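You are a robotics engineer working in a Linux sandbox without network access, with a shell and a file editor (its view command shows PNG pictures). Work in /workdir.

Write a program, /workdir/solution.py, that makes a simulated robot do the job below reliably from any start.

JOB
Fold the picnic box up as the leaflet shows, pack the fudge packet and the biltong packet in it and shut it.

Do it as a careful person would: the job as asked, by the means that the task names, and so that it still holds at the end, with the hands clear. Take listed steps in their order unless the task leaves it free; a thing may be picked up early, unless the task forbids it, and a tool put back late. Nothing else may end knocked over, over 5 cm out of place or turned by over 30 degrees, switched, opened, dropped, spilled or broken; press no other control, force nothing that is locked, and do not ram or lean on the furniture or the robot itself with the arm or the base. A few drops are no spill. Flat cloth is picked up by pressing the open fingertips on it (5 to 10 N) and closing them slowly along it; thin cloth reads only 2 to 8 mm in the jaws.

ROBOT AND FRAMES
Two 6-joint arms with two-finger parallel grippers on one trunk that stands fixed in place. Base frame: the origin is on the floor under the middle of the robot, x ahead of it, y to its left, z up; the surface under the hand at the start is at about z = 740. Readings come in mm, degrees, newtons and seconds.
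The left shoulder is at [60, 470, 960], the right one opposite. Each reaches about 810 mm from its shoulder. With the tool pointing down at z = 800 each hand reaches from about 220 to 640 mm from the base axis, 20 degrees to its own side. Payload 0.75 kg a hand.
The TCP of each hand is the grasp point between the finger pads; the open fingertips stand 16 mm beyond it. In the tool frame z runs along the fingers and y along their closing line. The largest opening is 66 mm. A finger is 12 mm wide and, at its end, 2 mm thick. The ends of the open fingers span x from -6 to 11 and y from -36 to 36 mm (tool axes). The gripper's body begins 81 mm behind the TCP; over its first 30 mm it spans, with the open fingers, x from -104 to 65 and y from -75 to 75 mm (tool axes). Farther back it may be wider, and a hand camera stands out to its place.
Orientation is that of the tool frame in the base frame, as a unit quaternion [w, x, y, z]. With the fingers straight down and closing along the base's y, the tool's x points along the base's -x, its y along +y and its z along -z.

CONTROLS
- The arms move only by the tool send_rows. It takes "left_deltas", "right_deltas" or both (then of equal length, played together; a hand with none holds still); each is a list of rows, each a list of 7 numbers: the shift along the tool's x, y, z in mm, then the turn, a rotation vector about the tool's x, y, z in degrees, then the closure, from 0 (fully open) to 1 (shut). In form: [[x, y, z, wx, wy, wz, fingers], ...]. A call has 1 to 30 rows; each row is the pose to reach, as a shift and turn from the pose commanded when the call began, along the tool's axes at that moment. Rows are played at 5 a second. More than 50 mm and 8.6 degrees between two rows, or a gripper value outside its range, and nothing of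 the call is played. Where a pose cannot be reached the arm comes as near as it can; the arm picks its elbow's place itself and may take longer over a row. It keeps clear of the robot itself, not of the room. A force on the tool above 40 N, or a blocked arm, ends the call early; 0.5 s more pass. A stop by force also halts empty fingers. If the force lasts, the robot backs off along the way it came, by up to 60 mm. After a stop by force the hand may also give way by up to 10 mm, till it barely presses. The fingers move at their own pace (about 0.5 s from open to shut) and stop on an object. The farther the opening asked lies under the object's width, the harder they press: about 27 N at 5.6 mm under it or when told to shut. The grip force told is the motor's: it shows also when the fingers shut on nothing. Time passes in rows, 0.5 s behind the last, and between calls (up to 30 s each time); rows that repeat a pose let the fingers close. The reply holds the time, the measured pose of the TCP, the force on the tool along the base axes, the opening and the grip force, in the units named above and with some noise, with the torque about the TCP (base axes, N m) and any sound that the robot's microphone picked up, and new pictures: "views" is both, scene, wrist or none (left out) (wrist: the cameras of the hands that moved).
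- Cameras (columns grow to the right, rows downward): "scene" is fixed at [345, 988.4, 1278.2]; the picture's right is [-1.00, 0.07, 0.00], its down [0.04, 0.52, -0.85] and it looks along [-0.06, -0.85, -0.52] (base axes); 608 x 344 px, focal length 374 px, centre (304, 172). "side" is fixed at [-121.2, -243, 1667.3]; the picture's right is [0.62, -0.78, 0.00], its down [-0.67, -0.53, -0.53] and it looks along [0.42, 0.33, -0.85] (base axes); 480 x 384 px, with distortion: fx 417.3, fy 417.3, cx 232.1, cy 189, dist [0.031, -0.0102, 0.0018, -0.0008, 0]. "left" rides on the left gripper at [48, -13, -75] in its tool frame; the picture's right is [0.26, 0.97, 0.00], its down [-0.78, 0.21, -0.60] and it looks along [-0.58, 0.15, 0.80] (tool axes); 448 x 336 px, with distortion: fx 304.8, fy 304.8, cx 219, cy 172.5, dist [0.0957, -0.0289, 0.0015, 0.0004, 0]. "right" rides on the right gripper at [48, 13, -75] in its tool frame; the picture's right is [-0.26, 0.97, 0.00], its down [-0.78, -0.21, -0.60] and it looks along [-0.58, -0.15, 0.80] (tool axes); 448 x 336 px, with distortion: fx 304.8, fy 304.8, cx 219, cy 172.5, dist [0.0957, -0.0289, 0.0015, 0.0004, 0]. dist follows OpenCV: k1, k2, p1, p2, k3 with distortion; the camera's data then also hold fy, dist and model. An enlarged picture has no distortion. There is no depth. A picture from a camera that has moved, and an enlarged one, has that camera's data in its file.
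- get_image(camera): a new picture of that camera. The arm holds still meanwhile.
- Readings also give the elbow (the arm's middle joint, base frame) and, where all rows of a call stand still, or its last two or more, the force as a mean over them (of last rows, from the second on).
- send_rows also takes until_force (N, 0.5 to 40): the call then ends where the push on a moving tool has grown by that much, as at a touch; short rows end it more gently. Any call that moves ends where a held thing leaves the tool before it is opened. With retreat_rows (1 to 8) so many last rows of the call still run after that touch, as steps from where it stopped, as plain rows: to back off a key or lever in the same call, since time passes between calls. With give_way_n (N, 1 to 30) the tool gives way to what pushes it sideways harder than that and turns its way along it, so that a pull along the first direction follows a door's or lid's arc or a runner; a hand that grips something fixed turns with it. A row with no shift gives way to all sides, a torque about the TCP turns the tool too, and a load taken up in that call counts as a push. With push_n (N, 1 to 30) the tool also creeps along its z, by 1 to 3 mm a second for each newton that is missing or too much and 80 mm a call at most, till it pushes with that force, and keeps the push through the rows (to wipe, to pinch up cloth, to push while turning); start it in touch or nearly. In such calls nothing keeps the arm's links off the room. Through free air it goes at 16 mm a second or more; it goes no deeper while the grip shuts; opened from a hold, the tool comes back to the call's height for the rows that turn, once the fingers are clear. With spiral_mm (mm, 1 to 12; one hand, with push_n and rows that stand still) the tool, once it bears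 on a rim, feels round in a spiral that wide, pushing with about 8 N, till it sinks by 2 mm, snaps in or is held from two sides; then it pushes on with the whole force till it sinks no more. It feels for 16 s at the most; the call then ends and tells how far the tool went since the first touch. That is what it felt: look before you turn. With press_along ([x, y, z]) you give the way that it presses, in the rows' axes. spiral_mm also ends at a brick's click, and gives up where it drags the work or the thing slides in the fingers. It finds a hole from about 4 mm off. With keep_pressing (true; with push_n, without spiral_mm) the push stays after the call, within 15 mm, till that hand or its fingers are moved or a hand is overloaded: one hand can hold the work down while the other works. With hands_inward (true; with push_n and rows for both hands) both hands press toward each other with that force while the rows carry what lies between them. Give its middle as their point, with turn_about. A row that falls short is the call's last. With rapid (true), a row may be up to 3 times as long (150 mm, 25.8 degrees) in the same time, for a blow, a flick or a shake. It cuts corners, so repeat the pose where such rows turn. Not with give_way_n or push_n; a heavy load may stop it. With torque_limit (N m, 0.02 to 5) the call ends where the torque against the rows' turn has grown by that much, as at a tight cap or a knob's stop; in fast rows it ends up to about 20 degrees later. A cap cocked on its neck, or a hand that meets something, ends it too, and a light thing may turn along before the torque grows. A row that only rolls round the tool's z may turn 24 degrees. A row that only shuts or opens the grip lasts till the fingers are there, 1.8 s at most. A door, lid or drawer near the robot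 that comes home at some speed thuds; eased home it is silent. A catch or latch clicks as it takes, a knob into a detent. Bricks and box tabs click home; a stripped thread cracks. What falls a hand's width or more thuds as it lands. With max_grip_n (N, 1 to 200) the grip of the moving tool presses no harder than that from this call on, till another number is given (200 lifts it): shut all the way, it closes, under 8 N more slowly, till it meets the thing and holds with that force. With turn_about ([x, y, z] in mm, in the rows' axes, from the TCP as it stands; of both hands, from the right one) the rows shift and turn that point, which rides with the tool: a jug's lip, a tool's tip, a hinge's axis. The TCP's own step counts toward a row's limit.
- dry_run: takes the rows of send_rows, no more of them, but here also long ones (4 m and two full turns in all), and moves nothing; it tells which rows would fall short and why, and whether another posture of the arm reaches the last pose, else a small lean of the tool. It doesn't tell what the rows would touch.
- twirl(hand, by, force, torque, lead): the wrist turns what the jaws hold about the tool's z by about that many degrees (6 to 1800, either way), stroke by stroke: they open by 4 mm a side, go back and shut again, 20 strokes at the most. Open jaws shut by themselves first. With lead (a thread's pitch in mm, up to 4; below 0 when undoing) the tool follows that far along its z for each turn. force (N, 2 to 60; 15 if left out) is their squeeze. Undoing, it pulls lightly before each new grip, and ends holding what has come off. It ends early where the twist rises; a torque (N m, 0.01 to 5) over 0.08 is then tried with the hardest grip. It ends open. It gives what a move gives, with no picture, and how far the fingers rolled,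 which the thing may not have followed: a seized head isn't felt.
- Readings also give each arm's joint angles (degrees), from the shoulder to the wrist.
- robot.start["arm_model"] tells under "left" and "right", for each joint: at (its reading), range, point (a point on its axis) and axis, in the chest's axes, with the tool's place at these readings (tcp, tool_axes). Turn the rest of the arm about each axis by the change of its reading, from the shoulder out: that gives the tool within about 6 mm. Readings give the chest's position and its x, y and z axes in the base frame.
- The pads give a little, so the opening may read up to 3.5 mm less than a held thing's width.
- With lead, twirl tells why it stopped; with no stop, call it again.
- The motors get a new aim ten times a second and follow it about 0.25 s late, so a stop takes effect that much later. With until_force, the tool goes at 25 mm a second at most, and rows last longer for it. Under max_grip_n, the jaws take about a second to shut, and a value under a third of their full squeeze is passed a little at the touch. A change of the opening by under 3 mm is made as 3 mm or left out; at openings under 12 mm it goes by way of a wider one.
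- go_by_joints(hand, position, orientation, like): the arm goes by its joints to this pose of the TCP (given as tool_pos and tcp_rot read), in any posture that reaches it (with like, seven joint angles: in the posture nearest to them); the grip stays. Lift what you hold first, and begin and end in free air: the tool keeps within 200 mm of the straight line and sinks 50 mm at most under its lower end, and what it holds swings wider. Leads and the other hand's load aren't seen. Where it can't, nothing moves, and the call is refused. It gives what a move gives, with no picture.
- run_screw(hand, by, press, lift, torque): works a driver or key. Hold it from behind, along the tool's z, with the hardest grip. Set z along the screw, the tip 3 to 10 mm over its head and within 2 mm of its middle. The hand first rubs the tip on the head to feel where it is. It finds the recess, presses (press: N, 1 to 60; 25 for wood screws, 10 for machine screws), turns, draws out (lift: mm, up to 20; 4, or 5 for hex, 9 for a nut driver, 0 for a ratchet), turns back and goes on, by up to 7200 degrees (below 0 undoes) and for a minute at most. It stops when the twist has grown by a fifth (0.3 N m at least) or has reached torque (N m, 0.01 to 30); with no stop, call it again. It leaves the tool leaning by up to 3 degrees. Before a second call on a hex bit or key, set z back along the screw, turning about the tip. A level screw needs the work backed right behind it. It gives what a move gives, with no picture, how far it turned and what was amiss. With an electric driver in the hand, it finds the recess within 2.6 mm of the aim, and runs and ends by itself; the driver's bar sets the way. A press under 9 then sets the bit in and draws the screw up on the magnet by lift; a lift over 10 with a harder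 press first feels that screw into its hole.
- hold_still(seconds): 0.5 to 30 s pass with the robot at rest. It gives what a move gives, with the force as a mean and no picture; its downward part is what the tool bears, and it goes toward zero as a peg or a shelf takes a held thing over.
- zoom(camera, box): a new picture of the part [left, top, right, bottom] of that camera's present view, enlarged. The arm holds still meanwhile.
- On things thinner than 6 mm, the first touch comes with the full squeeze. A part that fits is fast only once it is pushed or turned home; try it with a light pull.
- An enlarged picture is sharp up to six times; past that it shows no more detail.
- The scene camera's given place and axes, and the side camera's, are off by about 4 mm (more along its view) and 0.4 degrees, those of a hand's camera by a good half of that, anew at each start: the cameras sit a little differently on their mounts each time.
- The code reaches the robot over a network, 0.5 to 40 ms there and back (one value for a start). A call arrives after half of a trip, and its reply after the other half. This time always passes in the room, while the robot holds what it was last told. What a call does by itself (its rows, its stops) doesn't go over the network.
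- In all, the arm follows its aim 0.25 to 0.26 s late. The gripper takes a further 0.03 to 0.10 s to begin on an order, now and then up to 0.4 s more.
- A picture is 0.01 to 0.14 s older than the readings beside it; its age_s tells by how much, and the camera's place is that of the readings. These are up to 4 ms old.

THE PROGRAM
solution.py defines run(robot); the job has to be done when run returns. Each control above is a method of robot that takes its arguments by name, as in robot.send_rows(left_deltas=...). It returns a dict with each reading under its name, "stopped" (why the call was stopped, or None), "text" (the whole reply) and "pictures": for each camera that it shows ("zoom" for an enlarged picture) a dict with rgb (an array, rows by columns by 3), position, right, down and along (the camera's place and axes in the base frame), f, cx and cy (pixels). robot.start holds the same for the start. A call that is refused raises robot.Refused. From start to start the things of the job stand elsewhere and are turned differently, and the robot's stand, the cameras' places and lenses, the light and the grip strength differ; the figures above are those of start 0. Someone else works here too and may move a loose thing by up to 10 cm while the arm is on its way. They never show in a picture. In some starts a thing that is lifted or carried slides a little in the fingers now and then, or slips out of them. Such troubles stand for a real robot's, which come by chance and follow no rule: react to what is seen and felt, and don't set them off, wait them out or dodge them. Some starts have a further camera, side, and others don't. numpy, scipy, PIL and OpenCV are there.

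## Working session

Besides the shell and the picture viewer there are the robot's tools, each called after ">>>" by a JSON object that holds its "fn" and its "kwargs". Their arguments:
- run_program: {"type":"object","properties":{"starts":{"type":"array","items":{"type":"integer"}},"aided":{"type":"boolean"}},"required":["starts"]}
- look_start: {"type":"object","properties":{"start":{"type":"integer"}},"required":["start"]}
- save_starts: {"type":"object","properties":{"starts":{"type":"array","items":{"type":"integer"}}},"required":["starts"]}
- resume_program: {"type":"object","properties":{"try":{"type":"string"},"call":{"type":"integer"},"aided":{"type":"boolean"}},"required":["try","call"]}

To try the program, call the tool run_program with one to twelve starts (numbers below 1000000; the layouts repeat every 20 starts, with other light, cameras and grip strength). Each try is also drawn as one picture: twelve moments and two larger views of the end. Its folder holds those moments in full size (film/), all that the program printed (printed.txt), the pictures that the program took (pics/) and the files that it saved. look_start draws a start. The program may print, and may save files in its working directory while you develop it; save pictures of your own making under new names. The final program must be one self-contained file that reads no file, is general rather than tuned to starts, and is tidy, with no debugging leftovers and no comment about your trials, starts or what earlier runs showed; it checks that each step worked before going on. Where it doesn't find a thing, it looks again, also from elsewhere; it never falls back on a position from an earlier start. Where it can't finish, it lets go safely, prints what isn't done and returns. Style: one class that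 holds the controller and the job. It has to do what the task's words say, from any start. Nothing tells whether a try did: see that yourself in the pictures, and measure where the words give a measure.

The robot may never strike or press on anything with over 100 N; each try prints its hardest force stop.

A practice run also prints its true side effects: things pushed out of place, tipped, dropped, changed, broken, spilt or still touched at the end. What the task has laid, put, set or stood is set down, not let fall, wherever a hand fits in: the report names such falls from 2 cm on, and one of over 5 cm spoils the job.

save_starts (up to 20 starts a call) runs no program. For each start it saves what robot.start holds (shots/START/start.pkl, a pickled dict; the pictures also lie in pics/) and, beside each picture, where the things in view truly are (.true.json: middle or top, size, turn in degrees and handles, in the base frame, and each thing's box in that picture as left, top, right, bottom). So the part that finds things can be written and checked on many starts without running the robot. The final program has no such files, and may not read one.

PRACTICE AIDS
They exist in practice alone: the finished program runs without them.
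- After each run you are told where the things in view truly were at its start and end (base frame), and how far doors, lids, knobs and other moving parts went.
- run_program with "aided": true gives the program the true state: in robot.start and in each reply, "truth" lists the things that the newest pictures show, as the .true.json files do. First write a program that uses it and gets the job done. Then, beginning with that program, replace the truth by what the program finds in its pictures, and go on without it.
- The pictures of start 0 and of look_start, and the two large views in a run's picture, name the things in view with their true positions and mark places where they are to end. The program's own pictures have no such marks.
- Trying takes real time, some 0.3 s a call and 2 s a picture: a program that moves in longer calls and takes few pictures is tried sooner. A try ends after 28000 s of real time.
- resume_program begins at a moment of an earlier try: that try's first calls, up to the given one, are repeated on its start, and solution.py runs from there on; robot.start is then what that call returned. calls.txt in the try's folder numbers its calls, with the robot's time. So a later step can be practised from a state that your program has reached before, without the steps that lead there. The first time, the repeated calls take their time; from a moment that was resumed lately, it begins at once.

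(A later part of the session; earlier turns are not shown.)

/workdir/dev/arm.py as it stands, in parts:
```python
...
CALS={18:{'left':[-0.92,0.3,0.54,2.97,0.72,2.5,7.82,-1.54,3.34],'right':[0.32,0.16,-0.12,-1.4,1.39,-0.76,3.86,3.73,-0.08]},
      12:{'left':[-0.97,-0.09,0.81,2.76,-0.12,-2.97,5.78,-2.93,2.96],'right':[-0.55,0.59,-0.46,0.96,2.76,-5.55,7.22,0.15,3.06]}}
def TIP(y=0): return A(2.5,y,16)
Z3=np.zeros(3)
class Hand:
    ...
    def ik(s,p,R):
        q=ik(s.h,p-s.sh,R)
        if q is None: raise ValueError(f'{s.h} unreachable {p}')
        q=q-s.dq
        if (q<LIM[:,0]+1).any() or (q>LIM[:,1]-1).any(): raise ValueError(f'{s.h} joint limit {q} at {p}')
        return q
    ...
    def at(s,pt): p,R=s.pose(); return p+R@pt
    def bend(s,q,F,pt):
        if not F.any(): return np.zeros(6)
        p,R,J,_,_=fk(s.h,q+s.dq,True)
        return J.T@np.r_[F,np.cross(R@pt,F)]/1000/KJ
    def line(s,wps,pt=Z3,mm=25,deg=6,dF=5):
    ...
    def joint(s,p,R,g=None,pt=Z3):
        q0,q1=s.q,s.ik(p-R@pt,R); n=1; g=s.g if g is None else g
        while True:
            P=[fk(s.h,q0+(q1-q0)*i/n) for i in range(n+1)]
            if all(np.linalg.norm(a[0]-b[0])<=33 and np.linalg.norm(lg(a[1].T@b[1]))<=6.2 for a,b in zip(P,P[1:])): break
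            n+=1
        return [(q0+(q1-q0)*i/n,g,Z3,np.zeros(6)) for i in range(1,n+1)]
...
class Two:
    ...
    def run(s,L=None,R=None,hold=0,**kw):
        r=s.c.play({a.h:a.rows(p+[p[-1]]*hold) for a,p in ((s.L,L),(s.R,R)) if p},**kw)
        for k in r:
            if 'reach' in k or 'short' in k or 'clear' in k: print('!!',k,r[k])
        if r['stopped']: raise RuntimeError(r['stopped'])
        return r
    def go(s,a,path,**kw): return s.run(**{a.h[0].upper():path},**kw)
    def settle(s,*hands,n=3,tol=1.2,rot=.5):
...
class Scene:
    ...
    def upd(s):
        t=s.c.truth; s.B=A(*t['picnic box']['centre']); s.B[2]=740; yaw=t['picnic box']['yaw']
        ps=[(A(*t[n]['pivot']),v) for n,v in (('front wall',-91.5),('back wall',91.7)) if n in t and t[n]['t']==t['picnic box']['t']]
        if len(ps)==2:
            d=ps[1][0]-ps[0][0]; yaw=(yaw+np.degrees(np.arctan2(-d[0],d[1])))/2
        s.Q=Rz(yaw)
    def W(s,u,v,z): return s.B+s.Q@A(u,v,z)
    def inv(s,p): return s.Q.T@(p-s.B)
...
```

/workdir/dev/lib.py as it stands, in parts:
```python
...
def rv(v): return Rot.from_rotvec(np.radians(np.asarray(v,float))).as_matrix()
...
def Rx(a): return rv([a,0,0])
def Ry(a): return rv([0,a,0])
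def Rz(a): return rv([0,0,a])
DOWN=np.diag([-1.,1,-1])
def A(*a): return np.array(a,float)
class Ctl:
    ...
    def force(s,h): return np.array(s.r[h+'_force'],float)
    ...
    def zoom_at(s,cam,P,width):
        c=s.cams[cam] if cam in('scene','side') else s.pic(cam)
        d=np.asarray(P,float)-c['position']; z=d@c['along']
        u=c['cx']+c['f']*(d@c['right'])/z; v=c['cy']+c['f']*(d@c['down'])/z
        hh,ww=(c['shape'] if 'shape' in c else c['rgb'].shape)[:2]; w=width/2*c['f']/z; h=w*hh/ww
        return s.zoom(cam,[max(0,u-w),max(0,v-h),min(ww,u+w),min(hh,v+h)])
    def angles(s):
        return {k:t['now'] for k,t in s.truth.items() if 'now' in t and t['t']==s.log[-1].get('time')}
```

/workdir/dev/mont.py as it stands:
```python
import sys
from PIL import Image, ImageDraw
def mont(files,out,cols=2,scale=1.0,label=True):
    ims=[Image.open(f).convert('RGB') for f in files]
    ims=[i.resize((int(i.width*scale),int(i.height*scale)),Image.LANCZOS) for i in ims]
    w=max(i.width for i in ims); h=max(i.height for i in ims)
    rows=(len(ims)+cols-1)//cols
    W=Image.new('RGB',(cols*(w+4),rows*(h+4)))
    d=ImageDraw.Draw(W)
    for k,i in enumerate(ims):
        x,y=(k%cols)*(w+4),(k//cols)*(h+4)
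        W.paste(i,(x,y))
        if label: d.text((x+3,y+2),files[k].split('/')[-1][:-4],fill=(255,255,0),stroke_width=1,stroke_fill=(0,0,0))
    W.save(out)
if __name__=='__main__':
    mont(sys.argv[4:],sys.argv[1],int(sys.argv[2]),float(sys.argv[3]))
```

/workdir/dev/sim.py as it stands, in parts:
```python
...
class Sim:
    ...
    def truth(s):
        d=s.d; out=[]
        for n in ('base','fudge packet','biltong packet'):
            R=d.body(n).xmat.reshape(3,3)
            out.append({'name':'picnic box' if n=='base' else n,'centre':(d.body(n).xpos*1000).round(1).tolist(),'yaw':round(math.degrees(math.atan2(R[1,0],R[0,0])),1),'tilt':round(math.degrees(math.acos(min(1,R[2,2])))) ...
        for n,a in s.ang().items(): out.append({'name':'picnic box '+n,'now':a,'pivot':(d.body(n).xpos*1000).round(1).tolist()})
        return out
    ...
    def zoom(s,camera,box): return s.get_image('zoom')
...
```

>>> {"fn": "run_program", "kwargs": {"starts": [18], "aided": true}}

```text
start 18: the program ran to its end; ended at 28 s after 18 calls; force stops 1, the hardest at 46 N; side effects: picnic flap is still touched; picture: runs/025_start18/film.png
truly, at the start (base frame, mm): picnic box middle [363.0, 75.0, 741.0], turned 3.0 degrees; fudge packet middle [327.0, -161.0, 751.0], turned 175.0 degrees; picnic box inside top [363.0, 77.0, 743.0], turned 3.0 degrees; biltong packet middle [460.0, -203.0, 751.0], turned 93.0 degrees; picnic box inner wall middle [373.0, -102.0, 741.0], turned to -0.0 degrees (shut 90.0, open 0.0); picnic box back wall middle [356.0, 193.0, 741.0], turned to -0.0 degrees (shut 90.0, open 0.0); picnic box left side middle [250.0, 68.0, 741.0], turned to 0.0 degrees (shut 90.0, open 0.0); picnic box wall top middle [372.0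, -73.0, 741.0], turned to -0.0 degrees (shut 90.0, open 0.0); picnic box left back ear middle [243.0, 186.0, 741.0], turned to 0.0 degrees (shut 90.0, open 0.0); picnic box right side middle [476.0, 82.0, 741.0], turned to 0.0 degrees (shut 90.0, open 0.0); picnic box front wall middle [370.0, -43.0, 741.0], turned to -0.0 degrees (shut 90.0, open 0.0); picnic box right back ear middle [469.0, 199.0, 741.0], turned to 0.0 degrees (shut 90.0, open 0.0); picnic box left front ear middle [257.0, -49.0, 741.0], turned to -0.0 degrees (shut 90.0, open 0.0); soap mould leaflet middle [626.0, -126.0, 873.0], turned 90.0 degrees; picnic box right front ear middle [483.0, -36.0, 741.0], turned to -0.0 degrees (shut 90.0, open 0.0); picnic box lid middle [349.0, 306.0, 741.0], turned to 0.0 degrees (shut 90.0, open 0.0)
truly, at the end (base frame, mm): picnic box middle [359.0, 77.0, 741.0], turned 6.0 degrees; fudge packet middle [327.0, -161.0, 751.0], turned 175.0 degrees; picnic box inside top [359.0, 78.0, 743.0], turned 6.0 degrees; biltong packet middle [460.0, -203.0, 751.0], turned 93.0 degrees; picnic box lid flap middle [325.0, 415.0, 741.0], turned to -0.0 degrees (shut 90.0, open 0.0); picnic box back wall middle [347.0, 194.0, 742.0], turned to 0.0 degrees (shut 90.0, open 0.0); picnic box lid middle [336.0, 307.0, 742.0], turned to -0.0 degrees (shut 90.0, open 0.0); picnic box right side middle [471.0, 88.0, 742.0], turned to 0.2 degrees (shut 90.0, open 0.0); picnic box left side middle [246.0, 65.0, 742.0], turned to 0.0 degrees (shut 90.0, open 0.0); picnic box right back ear middle [459.0, 205.0, 742.0], turned to 0.0 degrees (shut 90.0, open 0.0); picnic box front wall middle [371.0, -41.0, 742.0], turned to 0.1 degrees (shut 90.0, open 0.0); picnic box left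 lid wing middle [233.0, 300.0, 742.0], turned to 0.0 degrees (shut 90.0, open 0.0); picnic box right lid wing middle [438.0, 321.0, 742.0], turned to 0.0 degrees (shut 90.0, open 0.0); picnic box left back ear middle [235.0, 182.0, 742.0], turned to 0.0 degrees (shut 90.0, open 0.0); picnic box wall top middle [374.0, -71.0, 742.0], turned to -0.0 degrees (shut 90.0, open 0.0); picnic box right front ear middle [483.0, -29.0, 742.0], turned to 0.1 degrees (shut 90.0, open 0.0)
truly, parts that move: picnic box inner wall turns from 90 (shut) to 0 (open) degrees: -0 at the start, -0 to -0 on the way, -0 at the end; picnic box back wall turns from 90 (shut) to 0 (open) degrees: -0 at the start, -0 to -0 on the way, 0 at the end; picnic box left side turns from 90 (shut) to 0 (open) degrees: 0 at the start, 0 to 0 on the way, 0 at the end; picnic box wall top turns from 90 (shut) to 0 (open) degrees: -0 at the start, -0 to -0 on the way, -0 at the end; picnic box left back ear turns from 90 (shut) to 0 (open) degrees: 0 at the start, 0 to 0 on the way, 0 at the end; picnic box right side turns from 90 (shut) to 0 (open) degrees: 0 at the start, 0 to 0.2 on the way, 0.2 at the end; picnic box front wall turns from 90 (shut) to 0 (open) degrees: -0 at the start, -0 to 0.1 on the way, 0.1 at the end; picnic box right back ear turns from 90 (shut) to 0 (open) degrees: 0 at the start, 0 to 0 on the way, 0 at the end
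```

```bash
cd /workdir; dev/show 5 0.52 | cut -c1-190
```

```text
   touch left +y [145.2  63.4  -1. ] -y [79.6 63.1  4.1] F [-1.6  1.1  7.7] T [ 12.  -18.7   7. ] gap 65.8 gf 0.0 dq [-0.3  0.1 -0.4  0.6  0.2 -0.2]
   edge left +y [139.1  63.3  -0.3] -y [73.3 62.7  4.9] F [11.4 -0.3  6.8] T [ -7.8 -49.6   0. ] gap 66.0 gf 0.2 dq [-0.1 -0.2  0.4  0.1 -0.8  0.4]
   20 left +y [104.3  44.1   9.7] -y [38.9 46.9 17.7] F [ 3.8 -4.7 -2.7] T [ 1.1  0.9 -2. ] gap 66.0 gf 0.0 dq [ 3.4 -0.9 -0.1  1.1 -2.2  0.4]
[7] 20 t=11.3 {} [358.0, 74.0, 741.0] 6.0 0
   45 left +y [98.3 51.  30.2] -y [32.8 53.1 37.9] F [ 3.6 -3.9 -2.1] T [-2.9  2.2 -3. ] gap 66.0 gf 0.0 dq [ 2.5 -0.4 -0.8  1.1 -1.4  0.1]
[9] 45 t=12.5 {} [358.0, 74.0, 741.0] 6.0 0
   132 left +y [45.2 58.8 23. ] -y [-20.5  59.7  29.7] F [ 1.2 -1.6  0. ] T [-0.1 -1.  -8. ] gap 66.0 gf 0.1 dq [ 1.3 -0.8 -0.6  1.  -0.4 -0.1]
[11] 132 t=14.5 {} [358.0, 74.0, 741.0] 6.0 0
   released left +y [134.2  62.9  39.8] -y [68.4 62.7 45. ] F [-3.   3.4  0.3] T [-1.3 -4.9  6. ] gap 66.0 gf 0.0 dq [-0.1 -0.1  0.3  0.1 -0.6  0. ]
[13] released t=16.7 {} [358.0, 74.0, 741.0] 6.0 0
   press left +y [ -0.9 361.4   2.8] -y [ -1.2 302.5   6.2] F [-1.9 -1.8 30.5] T [80.4 19.9 12. ] gap 59.0 gf 0.1 dq [ 0.5  0.7 -0.2  2.  -0.3 -1.6]
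STOPPED stopped in row 1 (left hand): the force on the tool passed its limit at 46 N (the readings are from after the stop); the commanded pose is now the measured one
Traceback (most recent call last):
  File "solution.py", line 348, in run
    try: main(c,robot)
         ~~~~^^^^^^^^^
  File "solution.py", line 327, in main
    S.tips(L,'press'); T.run(L.stay(1)*8,max_grip_n=9); S.tips(L,'shut'); i=TIP(-c.r['left_finger_gap']/2)
                       ~~~~~^^^^^^^^^^^^^^^^^^^^^^^^^^
  File "solution.py", line 273, in run
    if r['stopped']: raise RuntimeError(r['stopped'])
                     ^^^^^^^^^^^^^^^^^^^^^^^^^^^^^^^^
RuntimeError: stopped in row 1 (left hand): the force on the tool passed its limit at 46 N (the readings are from after the stop); the commanded pose is now the measured one
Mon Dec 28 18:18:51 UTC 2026
```

```bash
cd /workdir; ls runs/025_start18/pics | head -20; python3 dev/mont.py dev/m.png 4 0.65 runs/025_start18/pics/0[0-9][1-9]_zoom.png; for r in 014 015 016 017 018 019 020 021; do echo == $r; cut -c1-170 runs/${r}_start12/out.txt | grep -v Traceback | head -24; done | grep -E "==|gf|right side" | sed -E 's/T \[[^]]*\]//; s/dq \[.*//' | tail -70
```

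```text
000_left.json
000_left.png
000_right.json
000_right.png
000_scene.json
000_scene.png
000_side.json
000_side.png
009_zoom.json
009_zoom.png
011_zoom.json
011_zoom.png
013_zoom.json
013_zoom.png
016_zoom.json
016_zoom.png
[19] 30 t=18.0 {'right side': 2.1} [375.0, 124.0, 741.0] 8.0 0
   40 left +y [118.9  20.8  37.6] -y [77.9 20.4  4. ] F [-1.6  3.6 28.2]  gap 53.0 gf 0.1 
[21] 40 t=19.6 {'right side': 2.1} [375.0, 124.0, 741.0] 8.0 0
   50 left +y [108.7  21.2  39. ] -y [77.9 20.4  4. ] F [-2.4  4.6 29.4]  gap 46.6 gf 0.1 
[23] 50 t=21.5 {'right side': 2.1} [375.0, 124.0, 741.0] 8.0 0
   open left +y [117.4  20.7  51.4] -y [77.7 20.7  4.9] F [-1.9  1.5  3.6]  gap 61.2 gf 0.1 
[25] open t=22.9 {'right side': 2.1} [375.0, 125.0, 742.0] 8.0 0
[27] off t=24.0 {'right side': 1.9, 'right front ear': 0.9, 'left back ear': 0.9} [379.0, 124.0, 742.0] 7.0 0
[29] waited t=34.5 {'right side': 1.9, 'right front ear': 0.9, 'left back ear': 0.9} [379.0, 124.0, 742.0] 7.0 0
== 019
   5.5 left +y [139.3  20.1   9.4] -y [77.7 20.4  3.6] F [ 4.1 -2.1 19.1]  gap 61.8 gf 7.3 
[12] 5.5 t=13.7 {'right side': 9.5} [375.0, 124.0, 741.0] 8.0 0
   7 left +y [139.1  20.1  10.8] -y [77.7 20.3  3.6] F [ 2.5 -2.  19.6]  gap 61.8 gf 7.0 
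[14] 7 t=14.5 {'right side': 11.0} [375.0, 124.0, 741.0] 8.0 0
   8.5 left +y [138.6  20.   12.8] -y [77.7 20.2  3.8] F [ 2.7 -3.5 18.5]  gap 61.6 gf 6.6 
[16] 8.5 t=15.2 {'right side': 13.0} [375.0, 124.0, 741.0] 8.0 0
   10 left +y [138.3  20.2  14.4] -y [77.6 20.3  3.9] F [ 3.8 -2.4 17.4]  gap 61.6 gf 5.9 
[18] 10 t=16.0 {'right side': 14.7} [375.0, 124.0, 741.0] 8.0 0
   11 left +y [138.   20.2  15.3] -y [77.5 20.3  3.8] F [ 3.6 -4.2 17.8]  gap 61.6 gf 6.1 
[20] 11 t=16.7 {'right side': 15.7} [375.0, 124.0, 741.0] 8.0 0
   12 left +y [137.6  20.1  16.1] -y [77.5 20.4  3.7] F [ 3.6 -4.  16.7]  gap 61.4 gf 5.8 
[22] 12 t=17.5 {'right side': 16.9} [375.0, 124.0, 741.0] 8.0 0
   13 left +y [137.3  20.3  17.6] -y [77.5 20.4  3.7] F [ 4.2 -4.4 16.6]  gap 61.4 gf 6.0 
[24] 13 t=18.2 {'right side': 18.5} [375.0, 124.0, 741.0] 8.0 0
   14 left +y [136.8  20.2  18.4] -y [77.4 20.4  3.7] F [ 4.9 -3.7 16.6]  gap 61.2 gf 5.3 
[26] 14 t=19.0 {'right side': 19.5} [375.0, 124.0, 741.0] 8.0 0
   15 left +y [136.4  20.1  19.3] -y [77.5 20.3  3.7] F [ 5.8 -4.9 16.7]  gap 60.9 gf 4.8 
[28] 15 t=19.7 {'right side': 20.4} [375.0, 124.0, 741.0] 8.0 0
   17 left +y [133.1  20.7  20.2] -y [77.4 20.5  3.8] F [ 3.5 -4.  17.6]  gap 58.1 gf 0.0 
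[30] 17 t=20.6 {'right side': 4.2} [375.0, 124.0, 741.0] 8.0 0
   19 left +y [132.3  20.5  22.1] -y [77.1 20.3  3.8] F [ 2.7 -3.3 16.5]  gap 58.1 gf 0.1 
[32] 19 t=21.3 {'right side': 4.2} [375.0, 124.0, 741.0] 8.0 0
== 020
   back left +y [142.8  19.6   1.5] -y [76.9 20.3  3.2] F [-3.4  4.3 21.7]  gap 66.0 gf 0.0 
[34] back t=23.5 {'right side': 4.2} [375.0, 124.0, 741.0] 8.0 0
   12 left +y [137.3  19.8  16.3] -y [77.4 20.2  3.9] F [ 4.5 -2.6 12.9]  gap 61.2 gf 5.4 
[37] 12 t=26.3 {'right side': 20.8} [375.0, 124.0, 741.0] 8.0 0
   22 left +y [129.3  21.   24.2] -y [79.3 20.7  4.2] F [ 4.4 -4.8 10.8]  gap 53.9 gf 0.0 
[39] 22 t=27.7 {'right side': 4.6} [371.0, 124.0, 741.0] 8.0 0
   35 left +y [122.7  21.3  34.8] -y [78.6 20.8  4.5] F [ 3.5 -2.2 10.7]  gap 53.5 gf 0.0 
[41] 35 t=29.2 {'right side': 4.6} [371.0, 124.0, 741.0] 8.0 0
   open left +y [130.2  21.   41.1] -y [77.1 20.9  4.5] F [ 0.9 -0.7  8.3]  gap 64.5 gf 0.0 
[43] open t=30.0 {'right side': 4.6} [370.0, 124.0, 741.0] 8.0 0
   gap 40 left +y [124.8  21.7   4. ] -y [83.7 21.3  5.1] F [ 4.5 -2.1  2.1]  gap 41.1 gf 3.9 
[47] gap 40 t=34.4 {'right side': 7.5} [361.0, 124.0, 741.0] 8.0 0
   gap 20 left +y [106.2  22.5   3.1] -y [85.1 22.3  3.7] F [ 4.8 -2.4  4.7]  gap 21.1 gf 1.8 
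[50] gap 20 t=36.4 {'right side': 1.1} [342.0, 121.0, 743.0] 8.0 1
   gap 0 left +y [90.3 22.4  3.6] -y [90.3 22.4  3.6] F [ 5.3 -2.6  4.3]  gap 0.0 gf 21.4 
[53] gap 0 t=38.9 {'right side': 0.7} [326.0, 121.0, 743.0] 8.0 1
== 021
   back left +y [142.9  19.6   1.3] -y [76.9 20.3  3.2] F [-3.4  4.4 25.2]  gap 66.0 gf 0.0 
[34] back t=23.9 {'right side': 4.2} [375.0, 124.0, 741.0] 8.0 0
   closed left +y [139.5  19.8   1.5] -y [78.1 20.3  3.5] F [ 2.  -1.7 20.2]  gap 61.4 gf 10.0 
[36] closed t=25.2 {'right side': 4.8} [375.0, 124.0, 741.0] 8.0 0
   8 left +y [138.2  19.8  11.9] -y [78.1 20.2  3.6] F [ 4.9 -2.8 23.7]  gap 60.7 gf 7.7 
[38] 8 t=26.9 {'right side': 16.4} [375.0, 124.0, 741.0] 8.0 0
   12 left +y [136.9  19.8  16.5] -y [77.8 20.2  3.8] F [ 7.  -5.7 22.3]  gap 60.5 gf 7.2 
[40] 12 t=28.1 {'right side': 21.4} [375.0, 124.0, 741.0] 8.0 0
   15 left +y [135.8  20.   19.5] -y [77.8 20.3  3.8] F [ 6.2 -5.1 21.5]  gap 60.1 gf 6.6 
[42] 15 t=29.2 {'right side': 24.9} [375.0, 124.0, 741.0] 8.0 0
   18 left +y [134.7  20.   22.3] -y [77.8 20.3  3.8] F [ 7.1 -6.8 21.6]  gap 59.8 gf 5.7 
[44] 18 t=30.2 {'right side': 28.2} [375.0, 124.0, 741.0] 8.0 0
   22 left +y [132.6  20.   26. ] -y [77.5 20.1  3.8] F [ 5.3 -4.3 23.3]  gap 59.4 gf 4.3 
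[46] 22 t=31.3 {'right side': 32.8} [375.0, 124.0, 741.0] 8.0 0
   26 left +y [130.5  20.2  28.9] -y [78.3 20.3  3.8] F [ 6.  -5.6 21.8]  gap 57.9 gf 9.2 
[48] 26 t=32.5 {'right side': 36.7} [375.0, 124.0, 741.0] 8.0 0
   30 left +y [128.1  20.1  32.4] -y [78.1 20.2  4.1] F [ 4.1 -2.6 21.5]  gap 57.4 gf 8.6 
[50] 30 t=33.6 {'right side': 41.2} [375.0, 124.0, 741.0] 8.0 0
   35 left +y [124.8  20.3  36.2] -y [78.3 20.1  4.1] F [ 2.9 -2.4 23.6]  gap 56.5 gf 6.4 
[52] 35 t=34.8 {'right side': 46.6} [375.0, 124.0, 741.0] 8.0 0
```

View /workdir/dev/m.png

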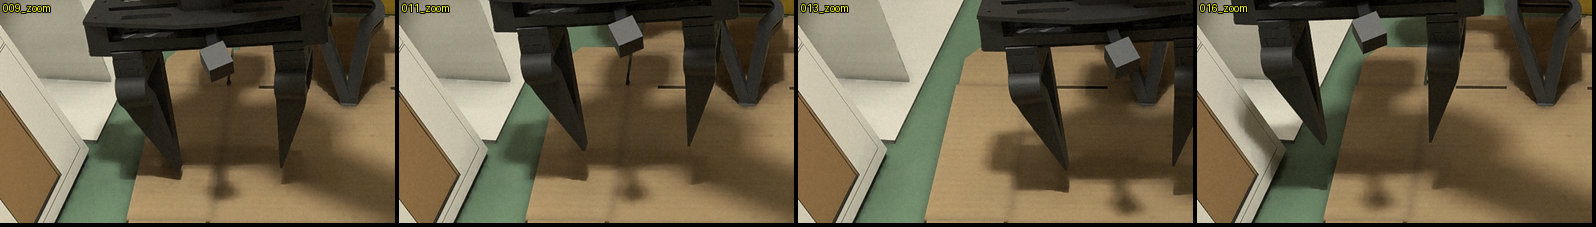

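```bash
cd /workdir; cat >> dev/arm.py <<'EOF'
def tipzoom(c,h,pt,w=36):
    if globals().get('LOCAL'): a=getattr(c.two,h[0].upper()); c.zoom_at('scene',a.at(pt),w*3); return
    cam=c.cams[h]; Rm=np.array([[.26,.97,0],[-.78,.21,-.6],[-.58,.15,.8]] if h=='left' else [[-.26,.97,0],[-.78,-.21,-.6],[-.58,-.15,.8]])
    d=Rm@(pt-A(48,-13 if h=='left' else 13,-75)); u,v=219+304.8*d[0]/d[2],172.5+304.8*d[1]/d[2]; r=w/2*304.8/d[2]
    c.zoom(h,[u-r,v-r*.75,u+r,v+r*.75])
EOF
cat > dev/e14.py <<'EOF'
def main(c,robot):
    T=Two(c,CALS[12]); L,R=T.L,T.R; S=Scene(c,T); W=S.W; Q=S.Q
    t=TIP(); RR=Q@Rx(42)@DOWN; G=56; o=TIP(G/2); V=70
    def arc(a,r,H,Vz=0,hp=(86.5,V),n=(1,0)):
        b=math.radians(a); n=A(*n,0); return (W(*hp,1.4)+Q@(n*(r*math.cos(b)+1.4*math.sin(b))+A(0,0,r*math.sin(b)-1.4*math.cos(b))),None,None,Q@(-H*n+A(0,0,Vz)))
    def lk(g):
        tipzoom(c,'left',o); t=c.truth['picnic box']; p=S.inv(L.at(o))
        print(g,'tip',p,'F',Q.T@c.force('left'),'gap',c.r['left_finger_gap'],'gf',c.r['left_grasp_force'],'side',c.angles().get('right side'),t['centre'],t['yaw'],t['t']==c.log[-1].get('time'))
    T.run(L.joint(W(146,V,40),Q@Ry(4)@Rz(-90)@DOWN,1-G/66,o),R.joint(W(20,-20,50),RR,1,t))
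    T.run(L.line([(W(146,V,6),)],o,10),R.line([(W(20,-20,3),)],t,8)); T.run(R=R.line([(None,None,None,(0,0,-28))],t))
    for H,roll in ((5,4),(8,4)):
        RL=Q@Ry(roll)@Rz(-90)@DOWN; print('H',H,'roll',roll)
        T.run(L.line([(W(146,V,6),RL),(W(146,V,0),),(None,None,None,(0,0,-3))],o,3)); lk('touch')
        T.run(L.line([(W(139.7,V,0),),(None,None,None,Q@A(-H,0,-1))],o,2,dF=2)); lk('edge')
        for a in (0,2,4,7,10,15,22):
            T.run(L.line([arc(a,53.2,H)],o,1.5)); lk(a)
        T.run(L.line([(None,None,None,Z3),(W(148,V,25),)],o,10,dF=3)); lk('off')
EOF
dev/loc 12 dev/e14.py 2>&1 | cut -c1-200 | tail -n 12; dev/mk dev/arm.py dev/e14.py
```

```text
H 8 roll 4
touch tip [146.6  71.8   0.1] F [-1.1  1.4  8.6] gap 55.9 gf 0 side 7.5 [374.5, 124.0, 741.3] 8.1 True
edge tip [137.8  72.3   0.2] F [16.1 -5.6 -1.4] gap 56.6 gf 3.1 side 7.7 [374.5, 124.0, 741.3] 8.1 True
0 tip [137.6  72.1   0.5] F [17.2 -6.6 -5.8] gap 56.7 gf 3.2 side 8.2 [374.4, 123.9, 741.3] 8.1 True
2 tip [137.1  71.8   2.4] F [16.9 -6.5 -5.7] gap 56.6 gf 3.1 side 10.6 [374.3, 123.9, 741.3] 8.2 True
4 tip [136.7  71.4   4.2] F [17.6 -7.2 -5.6] gap 56.6 gf 3.0 side 12.9 [374.2, 123.9, 741.3] 8.2 True
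7 tip [135.8  71.1   6.8] F [18.4 -8.1 -5.5] gap 56.6 gf 2.9 side 16.2 [374.2, 123.9, 741.3] 8.2 True
10 tip [134.8  70.8   9.4] F [18.2 -8.1 -5.4] gap 56.6 gf 2.8 side 19.5 [374.1, 123.8, 741.3] 8.2 True
15 tip [132.8  70.4  13.7] F [17.8 -8.3 -5.3] gap 56.5 gf 2.6 side 25.0 [374.0, 123.8, 741.3] 8.2 True
22 tip [129.4  69.9  19.7] F [17.2 -8.2 -5. ] gap 56.5 gf 2.3 side 32.9 [373.9, 123.8, 741.3] 8.2 True
off tip [148.5  69.9  26.4] F [-14.2  10.4   5. ] gap 56.0 gf 0 side 12.4 [373.9, 123.8, 741.3] 8.2 True
8.4s real, 32s sim, peak 33 {}
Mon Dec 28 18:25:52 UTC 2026
```

>>> {"fn": "run_program", "kwargs": {"starts": [12], "aided": true}}

```text
start 12: the program ran to its end; ended at 33 s after 43 calls; force stops 0; side effects: picnic is still touched; picture: runs/026_start12/film.png
truly, at the start (base frame, mm): picnic box middle [375.0, 124.0, 741.0], turned 8.0 degrees; fudge packet middle [304.0, -193.0, 751.0], turned -94.0 degrees; picnic box inside top [375.0, 126.0, 743.0], turned 8.0 degrees; biltong packet middle [424.0, -258.0, 751.0], turned 177.0 degrees; picnic box left side middle [263.0, 109.0, 741.0], turned to 0.0 degrees (shut 90.0, open 0.0); picnic box front wall middle [391.0, 7.0, 741.0], turned to -0.0 degrees (shut 90.0, open 0.0); picnic box left front ear middle [279.0, -7.0, 741.0], turned to -0.0 degrees (shut 90.0, open 0.0); picnic box wall top middle [395.0, -22.0, 741.0], turned to -0.0 degrees (shut 90.0, open 0.0); picnic box inner wall middle [399.0, -52.0, 741.0], turned to -0.0 degrees (shut 90.0, open 0.0); picnic box right side middle [487.0, 140.0, 741.0], turned to 0.0 degrees (shut 90.0, open 0.0); picnic box back wall middle [359.0, 242.0, 741.0], turned to -0.0 degrees (shut 90.0, open 0.0); picnic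 box right front ear middle [503.0, 23.0, 741.0], turned to -0.0 degrees (shut 90.0, open 0.0); picnic box left back ear middle [247.0, 225.0, 741.0], turned to 0.0 degrees (shut 90.0, open 0.0); picnic box right back ear middle [471.0, 256.0, 741.0], turned to 0.0 degrees (shut 90.0, open 0.0); picnic box lid middle [344.0, 354.0, 741.0], turned to 0.0 degrees (shut 90.0, open 0.0); soap mould leaflet middle [676.0, -126.0, 873.0], turned 90.0 degrees
truly, at the end (base frame, mm): picnic box middle [372.0, 125.0, 741.0], turned 10.0 degrees; fudge packet middle [304.0, -193.0, 751.0], turned -94.0 degrees; picnic box inside top [372.0, 126.0, 743.0], turned 10.0 degrees; biltong packet middle [424.0, -258.0, 751.0], turned 177.0 degrees; picnic box right back ear middle [462.0, 260.0, 743.0], turned to 0.0 degrees (shut 90.0, open 0.0); picnic box right side middle [483.0, 145.0, 743.0], turned to 2.3 degrees (shut 90.0, open 0.0); picnic box front wall middle [393.0, 8.0, 742.0], turned to 0.1 degrees (shut 90.0, open 0.0); picnic box wall top middle [398.0, -21.0, 742.0], turned to 0.0 degrees (shut 90.0, open 0.0); picnic box right front ear middle [504.0, 29.0, 743.0], turned to 0.0 degrees (shut 90.0, open 0.0); picnic box left side middle [260.0, 105.0, 742.0], turned to 0.0 degrees (shut 90.0, open 0.0); picnic box back wall middle [351.0, 241.0, 742.0], turned to 0.0 degrees (shut 90.0, open 0.0); picnic box inner wall middle [403.0, -50.0, 742.0], turned to -0.0 degrees (shut 90.0, open 0.0); picnic box left front ear middle [281.0, -11.0, 742.0], turned to 0.0 degrees (shut 90.0, open 0.0); picnic box right lid wing middle [432.0, 374.0, 742.0], turned to 0.0 degrees (shut 90.0, open 0.0); picnic box left back ear middle [240.0, 221.0, 742.0], turned to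 0.0 degrees (shut 90.0, open 0.0); picnic box leaflet middle [674.0, 311.0, 873.0], turned -90.0 degrees
truly, parts that move: picnic box left side turns from 90 (shut) to 0 (open) degrees: 0 at the start, 0 to 0 on the way, 0 at the end; picnic box front wall turns from 90 (shut) to 0 (open) degrees: -0 at the start, -0 to 0.1 on the way, 0.1 at the end; picnic box left front ear turns from 90 (shut) to 0 (open) degrees: -0 at the start, -0 to -0 on the way, 0 at the end; picnic box wall top turns from 90 (shut) to 0 (open) degrees: -0 at the start, -0 to -0 on the way, 0 at the end; picnic box inner wall turns from 90 (shut) to 0 (open) degrees: -0 at the start, -0 to -0 on the way, -0 at the end; picnic box right side turns from 90 (shut) to 0 (open) degrees: 0 at the start, 0 to 17.9 on the way, 2.3 at the end; picnic box back wall turns from 90 (shut) to 0 (open) degrees: -0 at the start, -0 to -0 on the way, 0 at the end; picnic box right front ear turns from 90 (shut) to 0 (open) degrees: -0 at the start, -0 to -0 on the way, 0 at the end
```

```bash
cd /workdir; dev/show 5 0.7 | cut -c1-190
```

```text
H 5 roll 4
touch tip [145.9  70.5   0.2] F [-0.1  0.8  7.2] gap 56.1 gf 0.1 side 0.0 [376.0, 127.0, 741.0] 8.0 True
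edge tip [139.8  70.3   0.5] F [12.4 -2.5 -2.5] gap 57.4 gf 3.9 side 0.0 [376.0, 127.0, 741.0] 8.0 True
0 tip [138.9  71.1   0.4] F [ 9.1 -0.9 -2.2] gap 57.6 gf 4.2 side 0.1 [375.0, 126.0, 741.0] 8.0 True
2 tip [138.5  71.2   1.2] F [ 7.8  0.  -2.2] gap 57.6 gf 3.7 side 0.6 [375.0, 126.0, 741.0] 8.0 True
4 tip [138.5  71.4   2. ] F [10.4 -1.5 -3.9] gap 57.4 gf 3.7 side 1.7 [375.0, 126.0, 741.0] 8.0 True
7 tip [138.3  71.3   4.4] F [11.5 -2.8 -4.1] gap 57.4 gf 3.7 side 4.3 [375.0, 126.0, 741.0] 9.0 True
10 tip [138.1  71.2   7. ] F [11.7 -2.9 -4.3] gap 57.4 gf 3.8 side 6.9 [375.0, 126.0, 741.0] 9.0 True
15 tip [137.3  71.5  10.9] F [11.2 -3.1 -4.7] gap 57.4 gf 4.5 side 11.3 [375.0, 126.0, 741.0] 9.0 True
22 tip [123.8  65.3  16.6] F [ 3.7 -2.1 -2.2] gap 56.1 gf 0.1 side 0.8 [374.0, 126.0, 741.0] 9.0 True
off tip [144.8  69.7  23.9] F [-4.1  2.2  0.6] gap 56.1 gf 0.1 side 0.8 [374.0, 126.0, 741.0] 9.0 True
H 8 roll 4
touch tip [144.9  69.    0.4] F [-2.3  2.2  8. ] gap 55.9 gf 0.0 side 0.8 [374.0, 126.0, 741.0] 9.0 True
edge tip [135.6  69.6   0.6] F [10.4 -1.   0.5] gap 57.9 gf 4.9 side 0.8 [374.0, 125.0, 741.0] 9.0 True
0 tip [135.1  70.2   0.9] F [10.1  0.  -2.1] gap 57.9 gf 4.7 side 0.8 [373.0, 125.0, 741.0] 9.0 True
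2 tip [134.2  70.3   1.1] F [11.1  0.7 -2. ] gap 57.9 gf 5.2 side 1.0 [373.0, 125.0, 741.0] 10.0 True
4 tip [134.3  70.6   2.2] F [12.8 -1.8 -3.6] gap 57.9 gf 5.1 side 2.6 [373.0, 125.0, 741.0] 10.0 True
7 tip [134.   70.8   5.1] F [13.3 -2.9 -3.2] gap 57.6 gf 4.5 side 5.6 [373.0, 125.0, 741.0] 10.0 True
10 tip [134.   70.5   7.1] F [12.3 -1.7 -3.3] gap 57.6 gf 4.3 side 7.7 [373.0, 125.0, 741.0] 10.0 True
15 tip [133.   70.8  11.4] F [13.  -2.7 -3.8] gap 57.9 gf 5.0 side 12.4 [373.0, 125.0, 741.0] 10.0 True
22 tip [131.3  70.9  16.1] F [13.2 -3.8 -4.9] gap 57.9 gf 4.6 side 17.9 [372.0, 125.0, 741.0] 10.0 True
off tip [145.8  69.9  23.7] F [-4.6  3.4  1.2] gap 56.1 gf 0.0 side 2.3 [372.0, 125.0, 741.0] 10.0 True
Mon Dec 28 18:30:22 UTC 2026
```

View /workdir/dev/m.png

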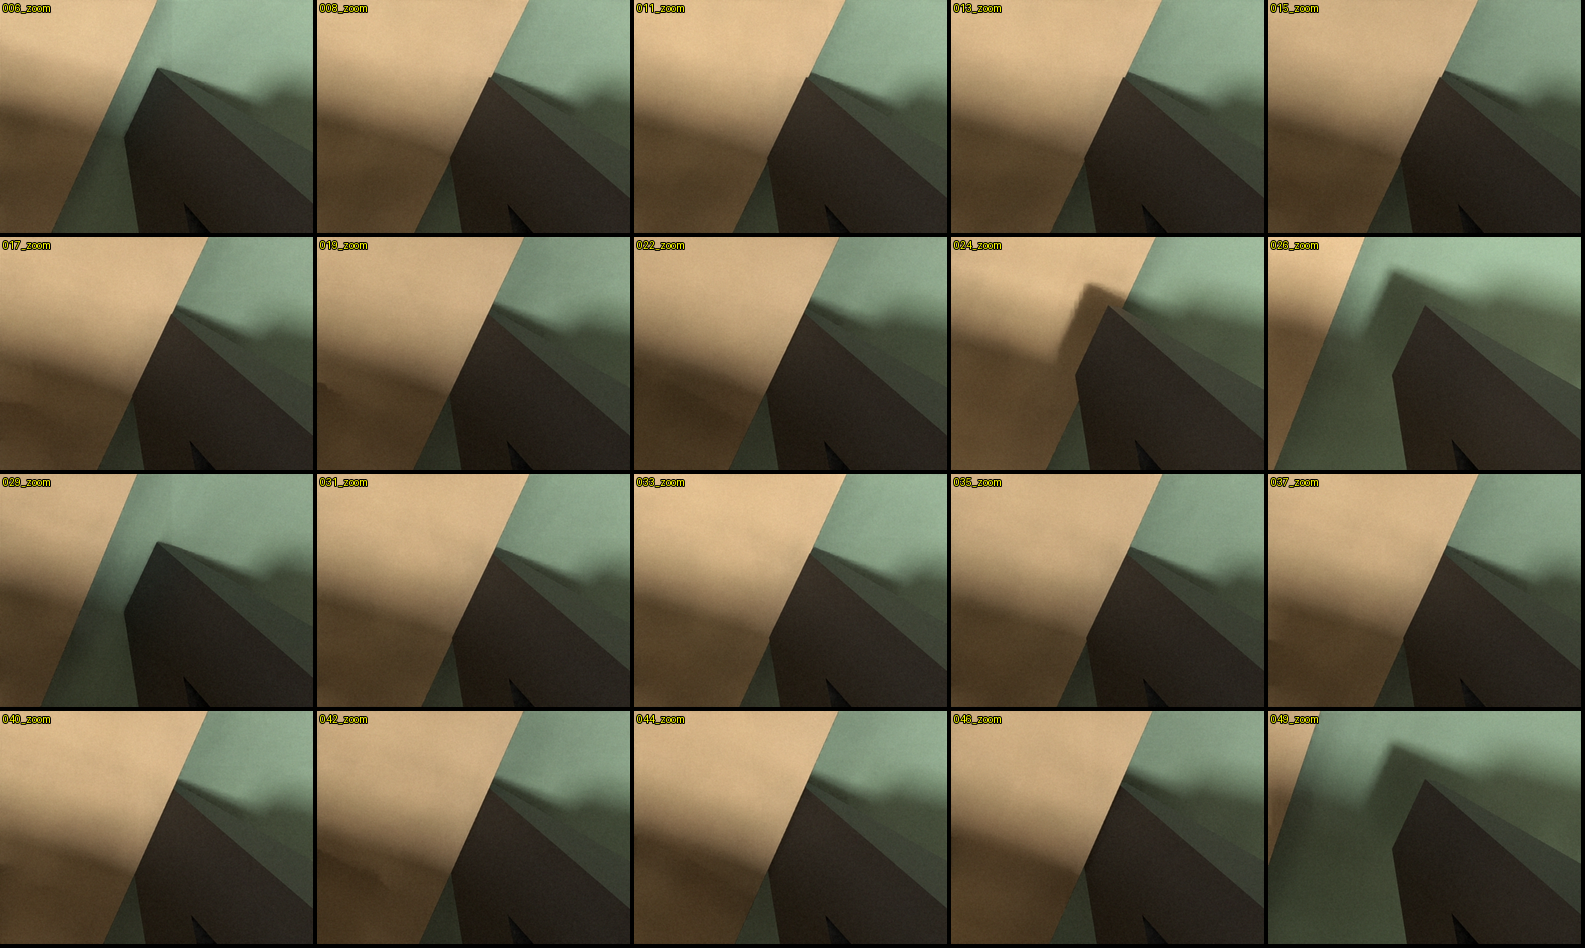

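```bash
cd /workdir; cat > dev/prim.py <<'EOF'
def upright(n,sign=1):
    # tool pointing down, +y finger (sign 1) on the side n
    z=A(0,0,-1); y=n*sign; return np.c_[np.cross(y,z),y,z]
def lean(n,a): return rv(np.cross(n,A(0,0,1))*a)   # turns n upward by a
def pinch(T,a,hp,n,Ln,sign,top,rest=0,grip=8,lk=None,N=25,steps=None):
    c=T.c; e=6.5; gap=min(66,Ln*math.cos(math.radians(rest))+e+9); foot=hp-n*e; foot[2]=742.8; R0=upright(n,sign); r0=-math.degrees(math.asin(2.8/gap))
    tip=lambda g:TIP(-sign*g/2)
    T.go(a,a.joint(foot+A(0,0,45),lean(n,r0)@R0,1-gap/66,tip(gap)))
    T.go(a,a.line([(foot+A(0,0,6),)],tip(gap),10)); T.settle(a)
    T.go(a,a.line([(foot,),(None,None,None,(0,0,-N))],tip(gap),3))
    h=Ln*math.sin(math.radians(rest)); g=e+Ln*math.cos(math.radians(rest))
    P=a.line([(foot,None,1)],tip(g)); T.go(a,P*7,max_grip_n=grip); lk and lk('shut')
    for goal in steps or [top]:
        P=[]
        while rest<goal-1e-6:
            rest=min(goal,rest+3); b=math.radians(rest); x,z=e+Ln*math.cos(b),Ln*math.sin(b)-2.8; g=math.sqrt(x*x+z*z-h*h)
            Rn=lean(n,math.degrees(math.atan2(z,x)-math.atan2(h,g)))@R0; q=a.ik(foot-Rn@tip(g),Rn); P.append((q,1,a.F,a.bend(q,a.F,tip(g))))
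        T.go(a,P); lk and lk(goal)
    g=c.r[a.h+'_finger_gap']; g1=min(66,g+10)
    T.go(a,a.line([(foot,None,1-g1/66,Z3)],tip(g1),dF=9)+[],max_grip_n=200)
    T.go(a,a.line([(foot+A(0,0,45),lean(n,8)@R0)],tip(g1),15,5))
def arcp(hp,n,a,r,H=0,V=0):
    b=math.radians(a); return (hp+n*(r*math.cos(b)+1.4*math.sin(b))+A(0,0,r*math.sin(b)-1.4*math.cos(b)),None,None,-H*n+A(0,0,V))
EOF
cat > dev/e15.py <<'EOF'
def main(c,robot):
    T=Two(c,CALS[12]); L,R=T.L,T.R; S=Scene(c,T); W=S.W; Q=S.Q; t=TIP()
    def look(at,name):
        def lk(g):
            S.look(g,at=at,w=260); print('      gap',c.r['left_finger_gap'],'gf',c.r['left_grasp_force'],'tips',*[S.inv(L.at(TIP(k*c.r['left_finger_gap']/2))) for k in (1,-1)],'F',c.force('left'))
        return lk
    lk=look((90,50,30),'right side'); hp=W(86.5,55,1.4); n=Q@A(1,0,0)
    pinch(T,L,hp,n,53.2,1,0,lk=lk,steps=[15,30,45]); lk('off'); S.upd(); W=S.W; Q=S.Q; hp=W(86.5,65,1.4); n=Q@A(1,0,0)
    s=c.truth['right side']['now']
    if s<10: pinch(T,L,hp,n,53.2,1,0,rest=s,lk=lk,steps=[30,45]); lk('off'); s=c.truth['right side']['now']
    G=56; o=TIP(G/2)
    T.run(L.line([(W(146,65,50),upright(n),1-G/66)],o),R.joint(W(10,-25,50),Q@Rx(42)@DOWN,1,t))
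    T.run(L.line([(W(146,65,5),)],o,10),R.line([(W(10,-25,3),)],t,8)); T.run(R=R.line([(None,None,None,(0,0,-28))],t))
    T.run(L.line([(W(86.5+53*math.cos(math.radians(s)),65,5),None,None,-6*n)],o,3,dF=3)); lk('edge')
    z=53*math.sin(math.radians(s))-5
    def edge(a,H): p=arcp(hp,n,a,53.2,H); p[0][2]-=z; return p
    T.run(L.line([edge(a,6) for a in range(int(s)+5,66,6)],o)); lk(65)
    T.run(L.line([edge(78,5),edge(90,5)],o)); lk(90)
    T.run(L.line([arcp(hp,n,a,40,5) for a in (100,110)],o)); lk(110)
    T.run(L.line([arcp(hp,n,120,40,5,-3),arcp(hp,n,132,40,5,-5)],o)); lk(132)
    T.run(L.line([arcp(hp,n,a,40,0) for a in (120,105,90)],o)); lk('back 90')
    T.run(L.line([(W(135,65,40),),(W(135,65,100),)],o,15)); lk('released'); S.upd(); W=S.W; Q=S.Q
    # drag
    p0=R.goal()[0]+R.goal()[1]@t
    for d in (10,20,30,45,60):
        T.run(R=R.line([(p0+A(-d*.3,-d*.6,0),)],t,5)); print('drag',d,R.at(t)-p0,c.force('right'))
    T.run(R=R.line([(R.at(t),None,None,(0,0,-25))],t,8)); T.run(R=R.line([(None,None,None,Z3)],t)); T.run(R=R.line([(R.at(t)+A(0,0,30),)],t))
    lk('dragged'); S.upd(); W=S.W; Q=S.Q
    lk=look((0,290,20),'lid flap'); hp=W(0,318.1,1.4); n=Q@A(0,1,0)
    pinch(T,L,hp,n,43.4,1,0,lk=lk,steps=[20,45]); lk('off'); s=c.truth['lid flap']['now']
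    if s<10: pinch(T,L,hp,n,43.4,1,0,rest=s,lk=lk,steps=[30,45]); lk('off'); s=c.truth['lid flap']['now']
    S.upd(); W=S.W; Q=S.Q; hp=W(0,318.1,1.4); n=Q@A(0,1,0)
    T.run(L.line([(W(0,368,40),upright(n),1-G/66),(W(0,368,5),)],o,12),R.line([(W(0,60,30),),(W(0,60,3),)],t,10)); T.run(R=R.line([(None,None,None,(0,0,-28))],t))
    T.run(L.line([(W(0,318+43*math.cos(math.radians(s)),5),None,None,-7*n)],o,3,dF=3)); lk('edge')
    z=43*math.sin(math.radians(s))-5
    def edge(a,H): p=arcp(hp,n,a,43.4,H,-1); p[0][2]-=z; return p
    f=lambda a,r,H,V=0:arcp(hp,n,a,r,H,V)
    T.run(L.line([edge(a,7) for a in range(int(s)+5,91,8)],o)); lk(90)
    T.run(L.line([f(105,32,6),f(120,32,6,-3),f(135,32,5,-5),f(150,32,3,-8),f(165,32,2,-10),f(177,32,0,-12)],o)); lk(177)
    T.run(L.line([(None,None,None,(0,0,-22))],o)); lk('hard')
    T.run(L.line([f(170,32,0,0),f(140,32,0),f(110,32,0),f(80,32,0),(W(0,355,30),)],o,12)); lk('released')
    i=TIP(-G/2)
    for a in (50,10):
        T.run(L.line([f(b,30,-3) for b in range(100,a-1,-10)],i,10)); lk(f'rev {a}')
        T.run(L.line([f(b,30,0) for b in range(a+10,121,20)],i,12)); lk('released')
EOF
dev/loc 12 dev/prim.py dev/e15.py 2>&1 | cut -c1-170 | grep -v "^      "; dev/mk dev/arm.py dev/prim.py dev/e15.py
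```

```text
Traceback (most recent call last):
  File "<string>", line 12, in pinch
  File "<string>", line 63, in go
  File "<string>", line 61, in run
RuntimeError: force 40
[6] shut t=9.4 {'right side': 0.6} [375.1, 124.0, 741.4] 8.0 0
[8] 15 t=10.9 {'right side': 14.8} [374.9, 124.0, 741.4] 8.0 0
[10] 30 t=12.4 {'right side': 28.5} [374.8, 124.1, 741.4] 8.1 0
[12] 45 t=13.9 {'right side': 41.0} [374.5, 124.1, 741.4] 8.1 0
[15] off t=16.9 {'right side': 16.8} [370.8, 123.6, 741.4] 8.2 0
[20] edge t=23.9 {'right side': 21.4, 'left side': 0.6} [370.7, 123.5, 741.3] 8.2 0
[22] 65 t=26.0 {'right side': 69.1, 'left side': 0.7} [370.6, 123.5, 741.3] 8.2 0
[24] 90 t=26.9 {'right side': 94.2, 'left side': 0.6} [370.5, 123.5, 741.3] 8.3 0
[26] 110 t=27.8 {'right side': 107.4, 'left side': 0.6} [370.4, 123.5, 741.3] 8.3 0
[28] 132 t=28.7 {'right side': 132.8, 'left side': 0.8, 'right back ear': -1.9, 'right front ear': -1.7} [370.4, 123.5, 741.3] 8.3 0
[30] back 90 t=30.0 {'right side': 84.4, 'left side': 0.8} [370.3, 123.5, 741.3] 8.3 0
[32] released t=32.1 {'right side': 66.4, 'left side': 0.9} [370.3, 123.6, 741.3] 8.3 0
drag 10 [-0.1 -2.   0.4] [15.4 23.3 15.1]
drag 20 [-2.3 -7.4  0.3] [15.5 24.  14.6]
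drag 30 [ -4.9 -13.6   0.3] [15.1 23.5 14.5]
drag 45 [ -8.9 -22.8   0.3] [14.6 22.6 14.4]
drag 60 [-12.8 -32.1   0.3] [14.2 21.9 14.3]
[41] dragged t=40.1 {'right side': 66.4} [360.1, 99.7, 741.4] 7.5 0
STOPPED force 40
9.8s real, 48s sim, peak 40 {}
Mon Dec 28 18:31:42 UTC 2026
```

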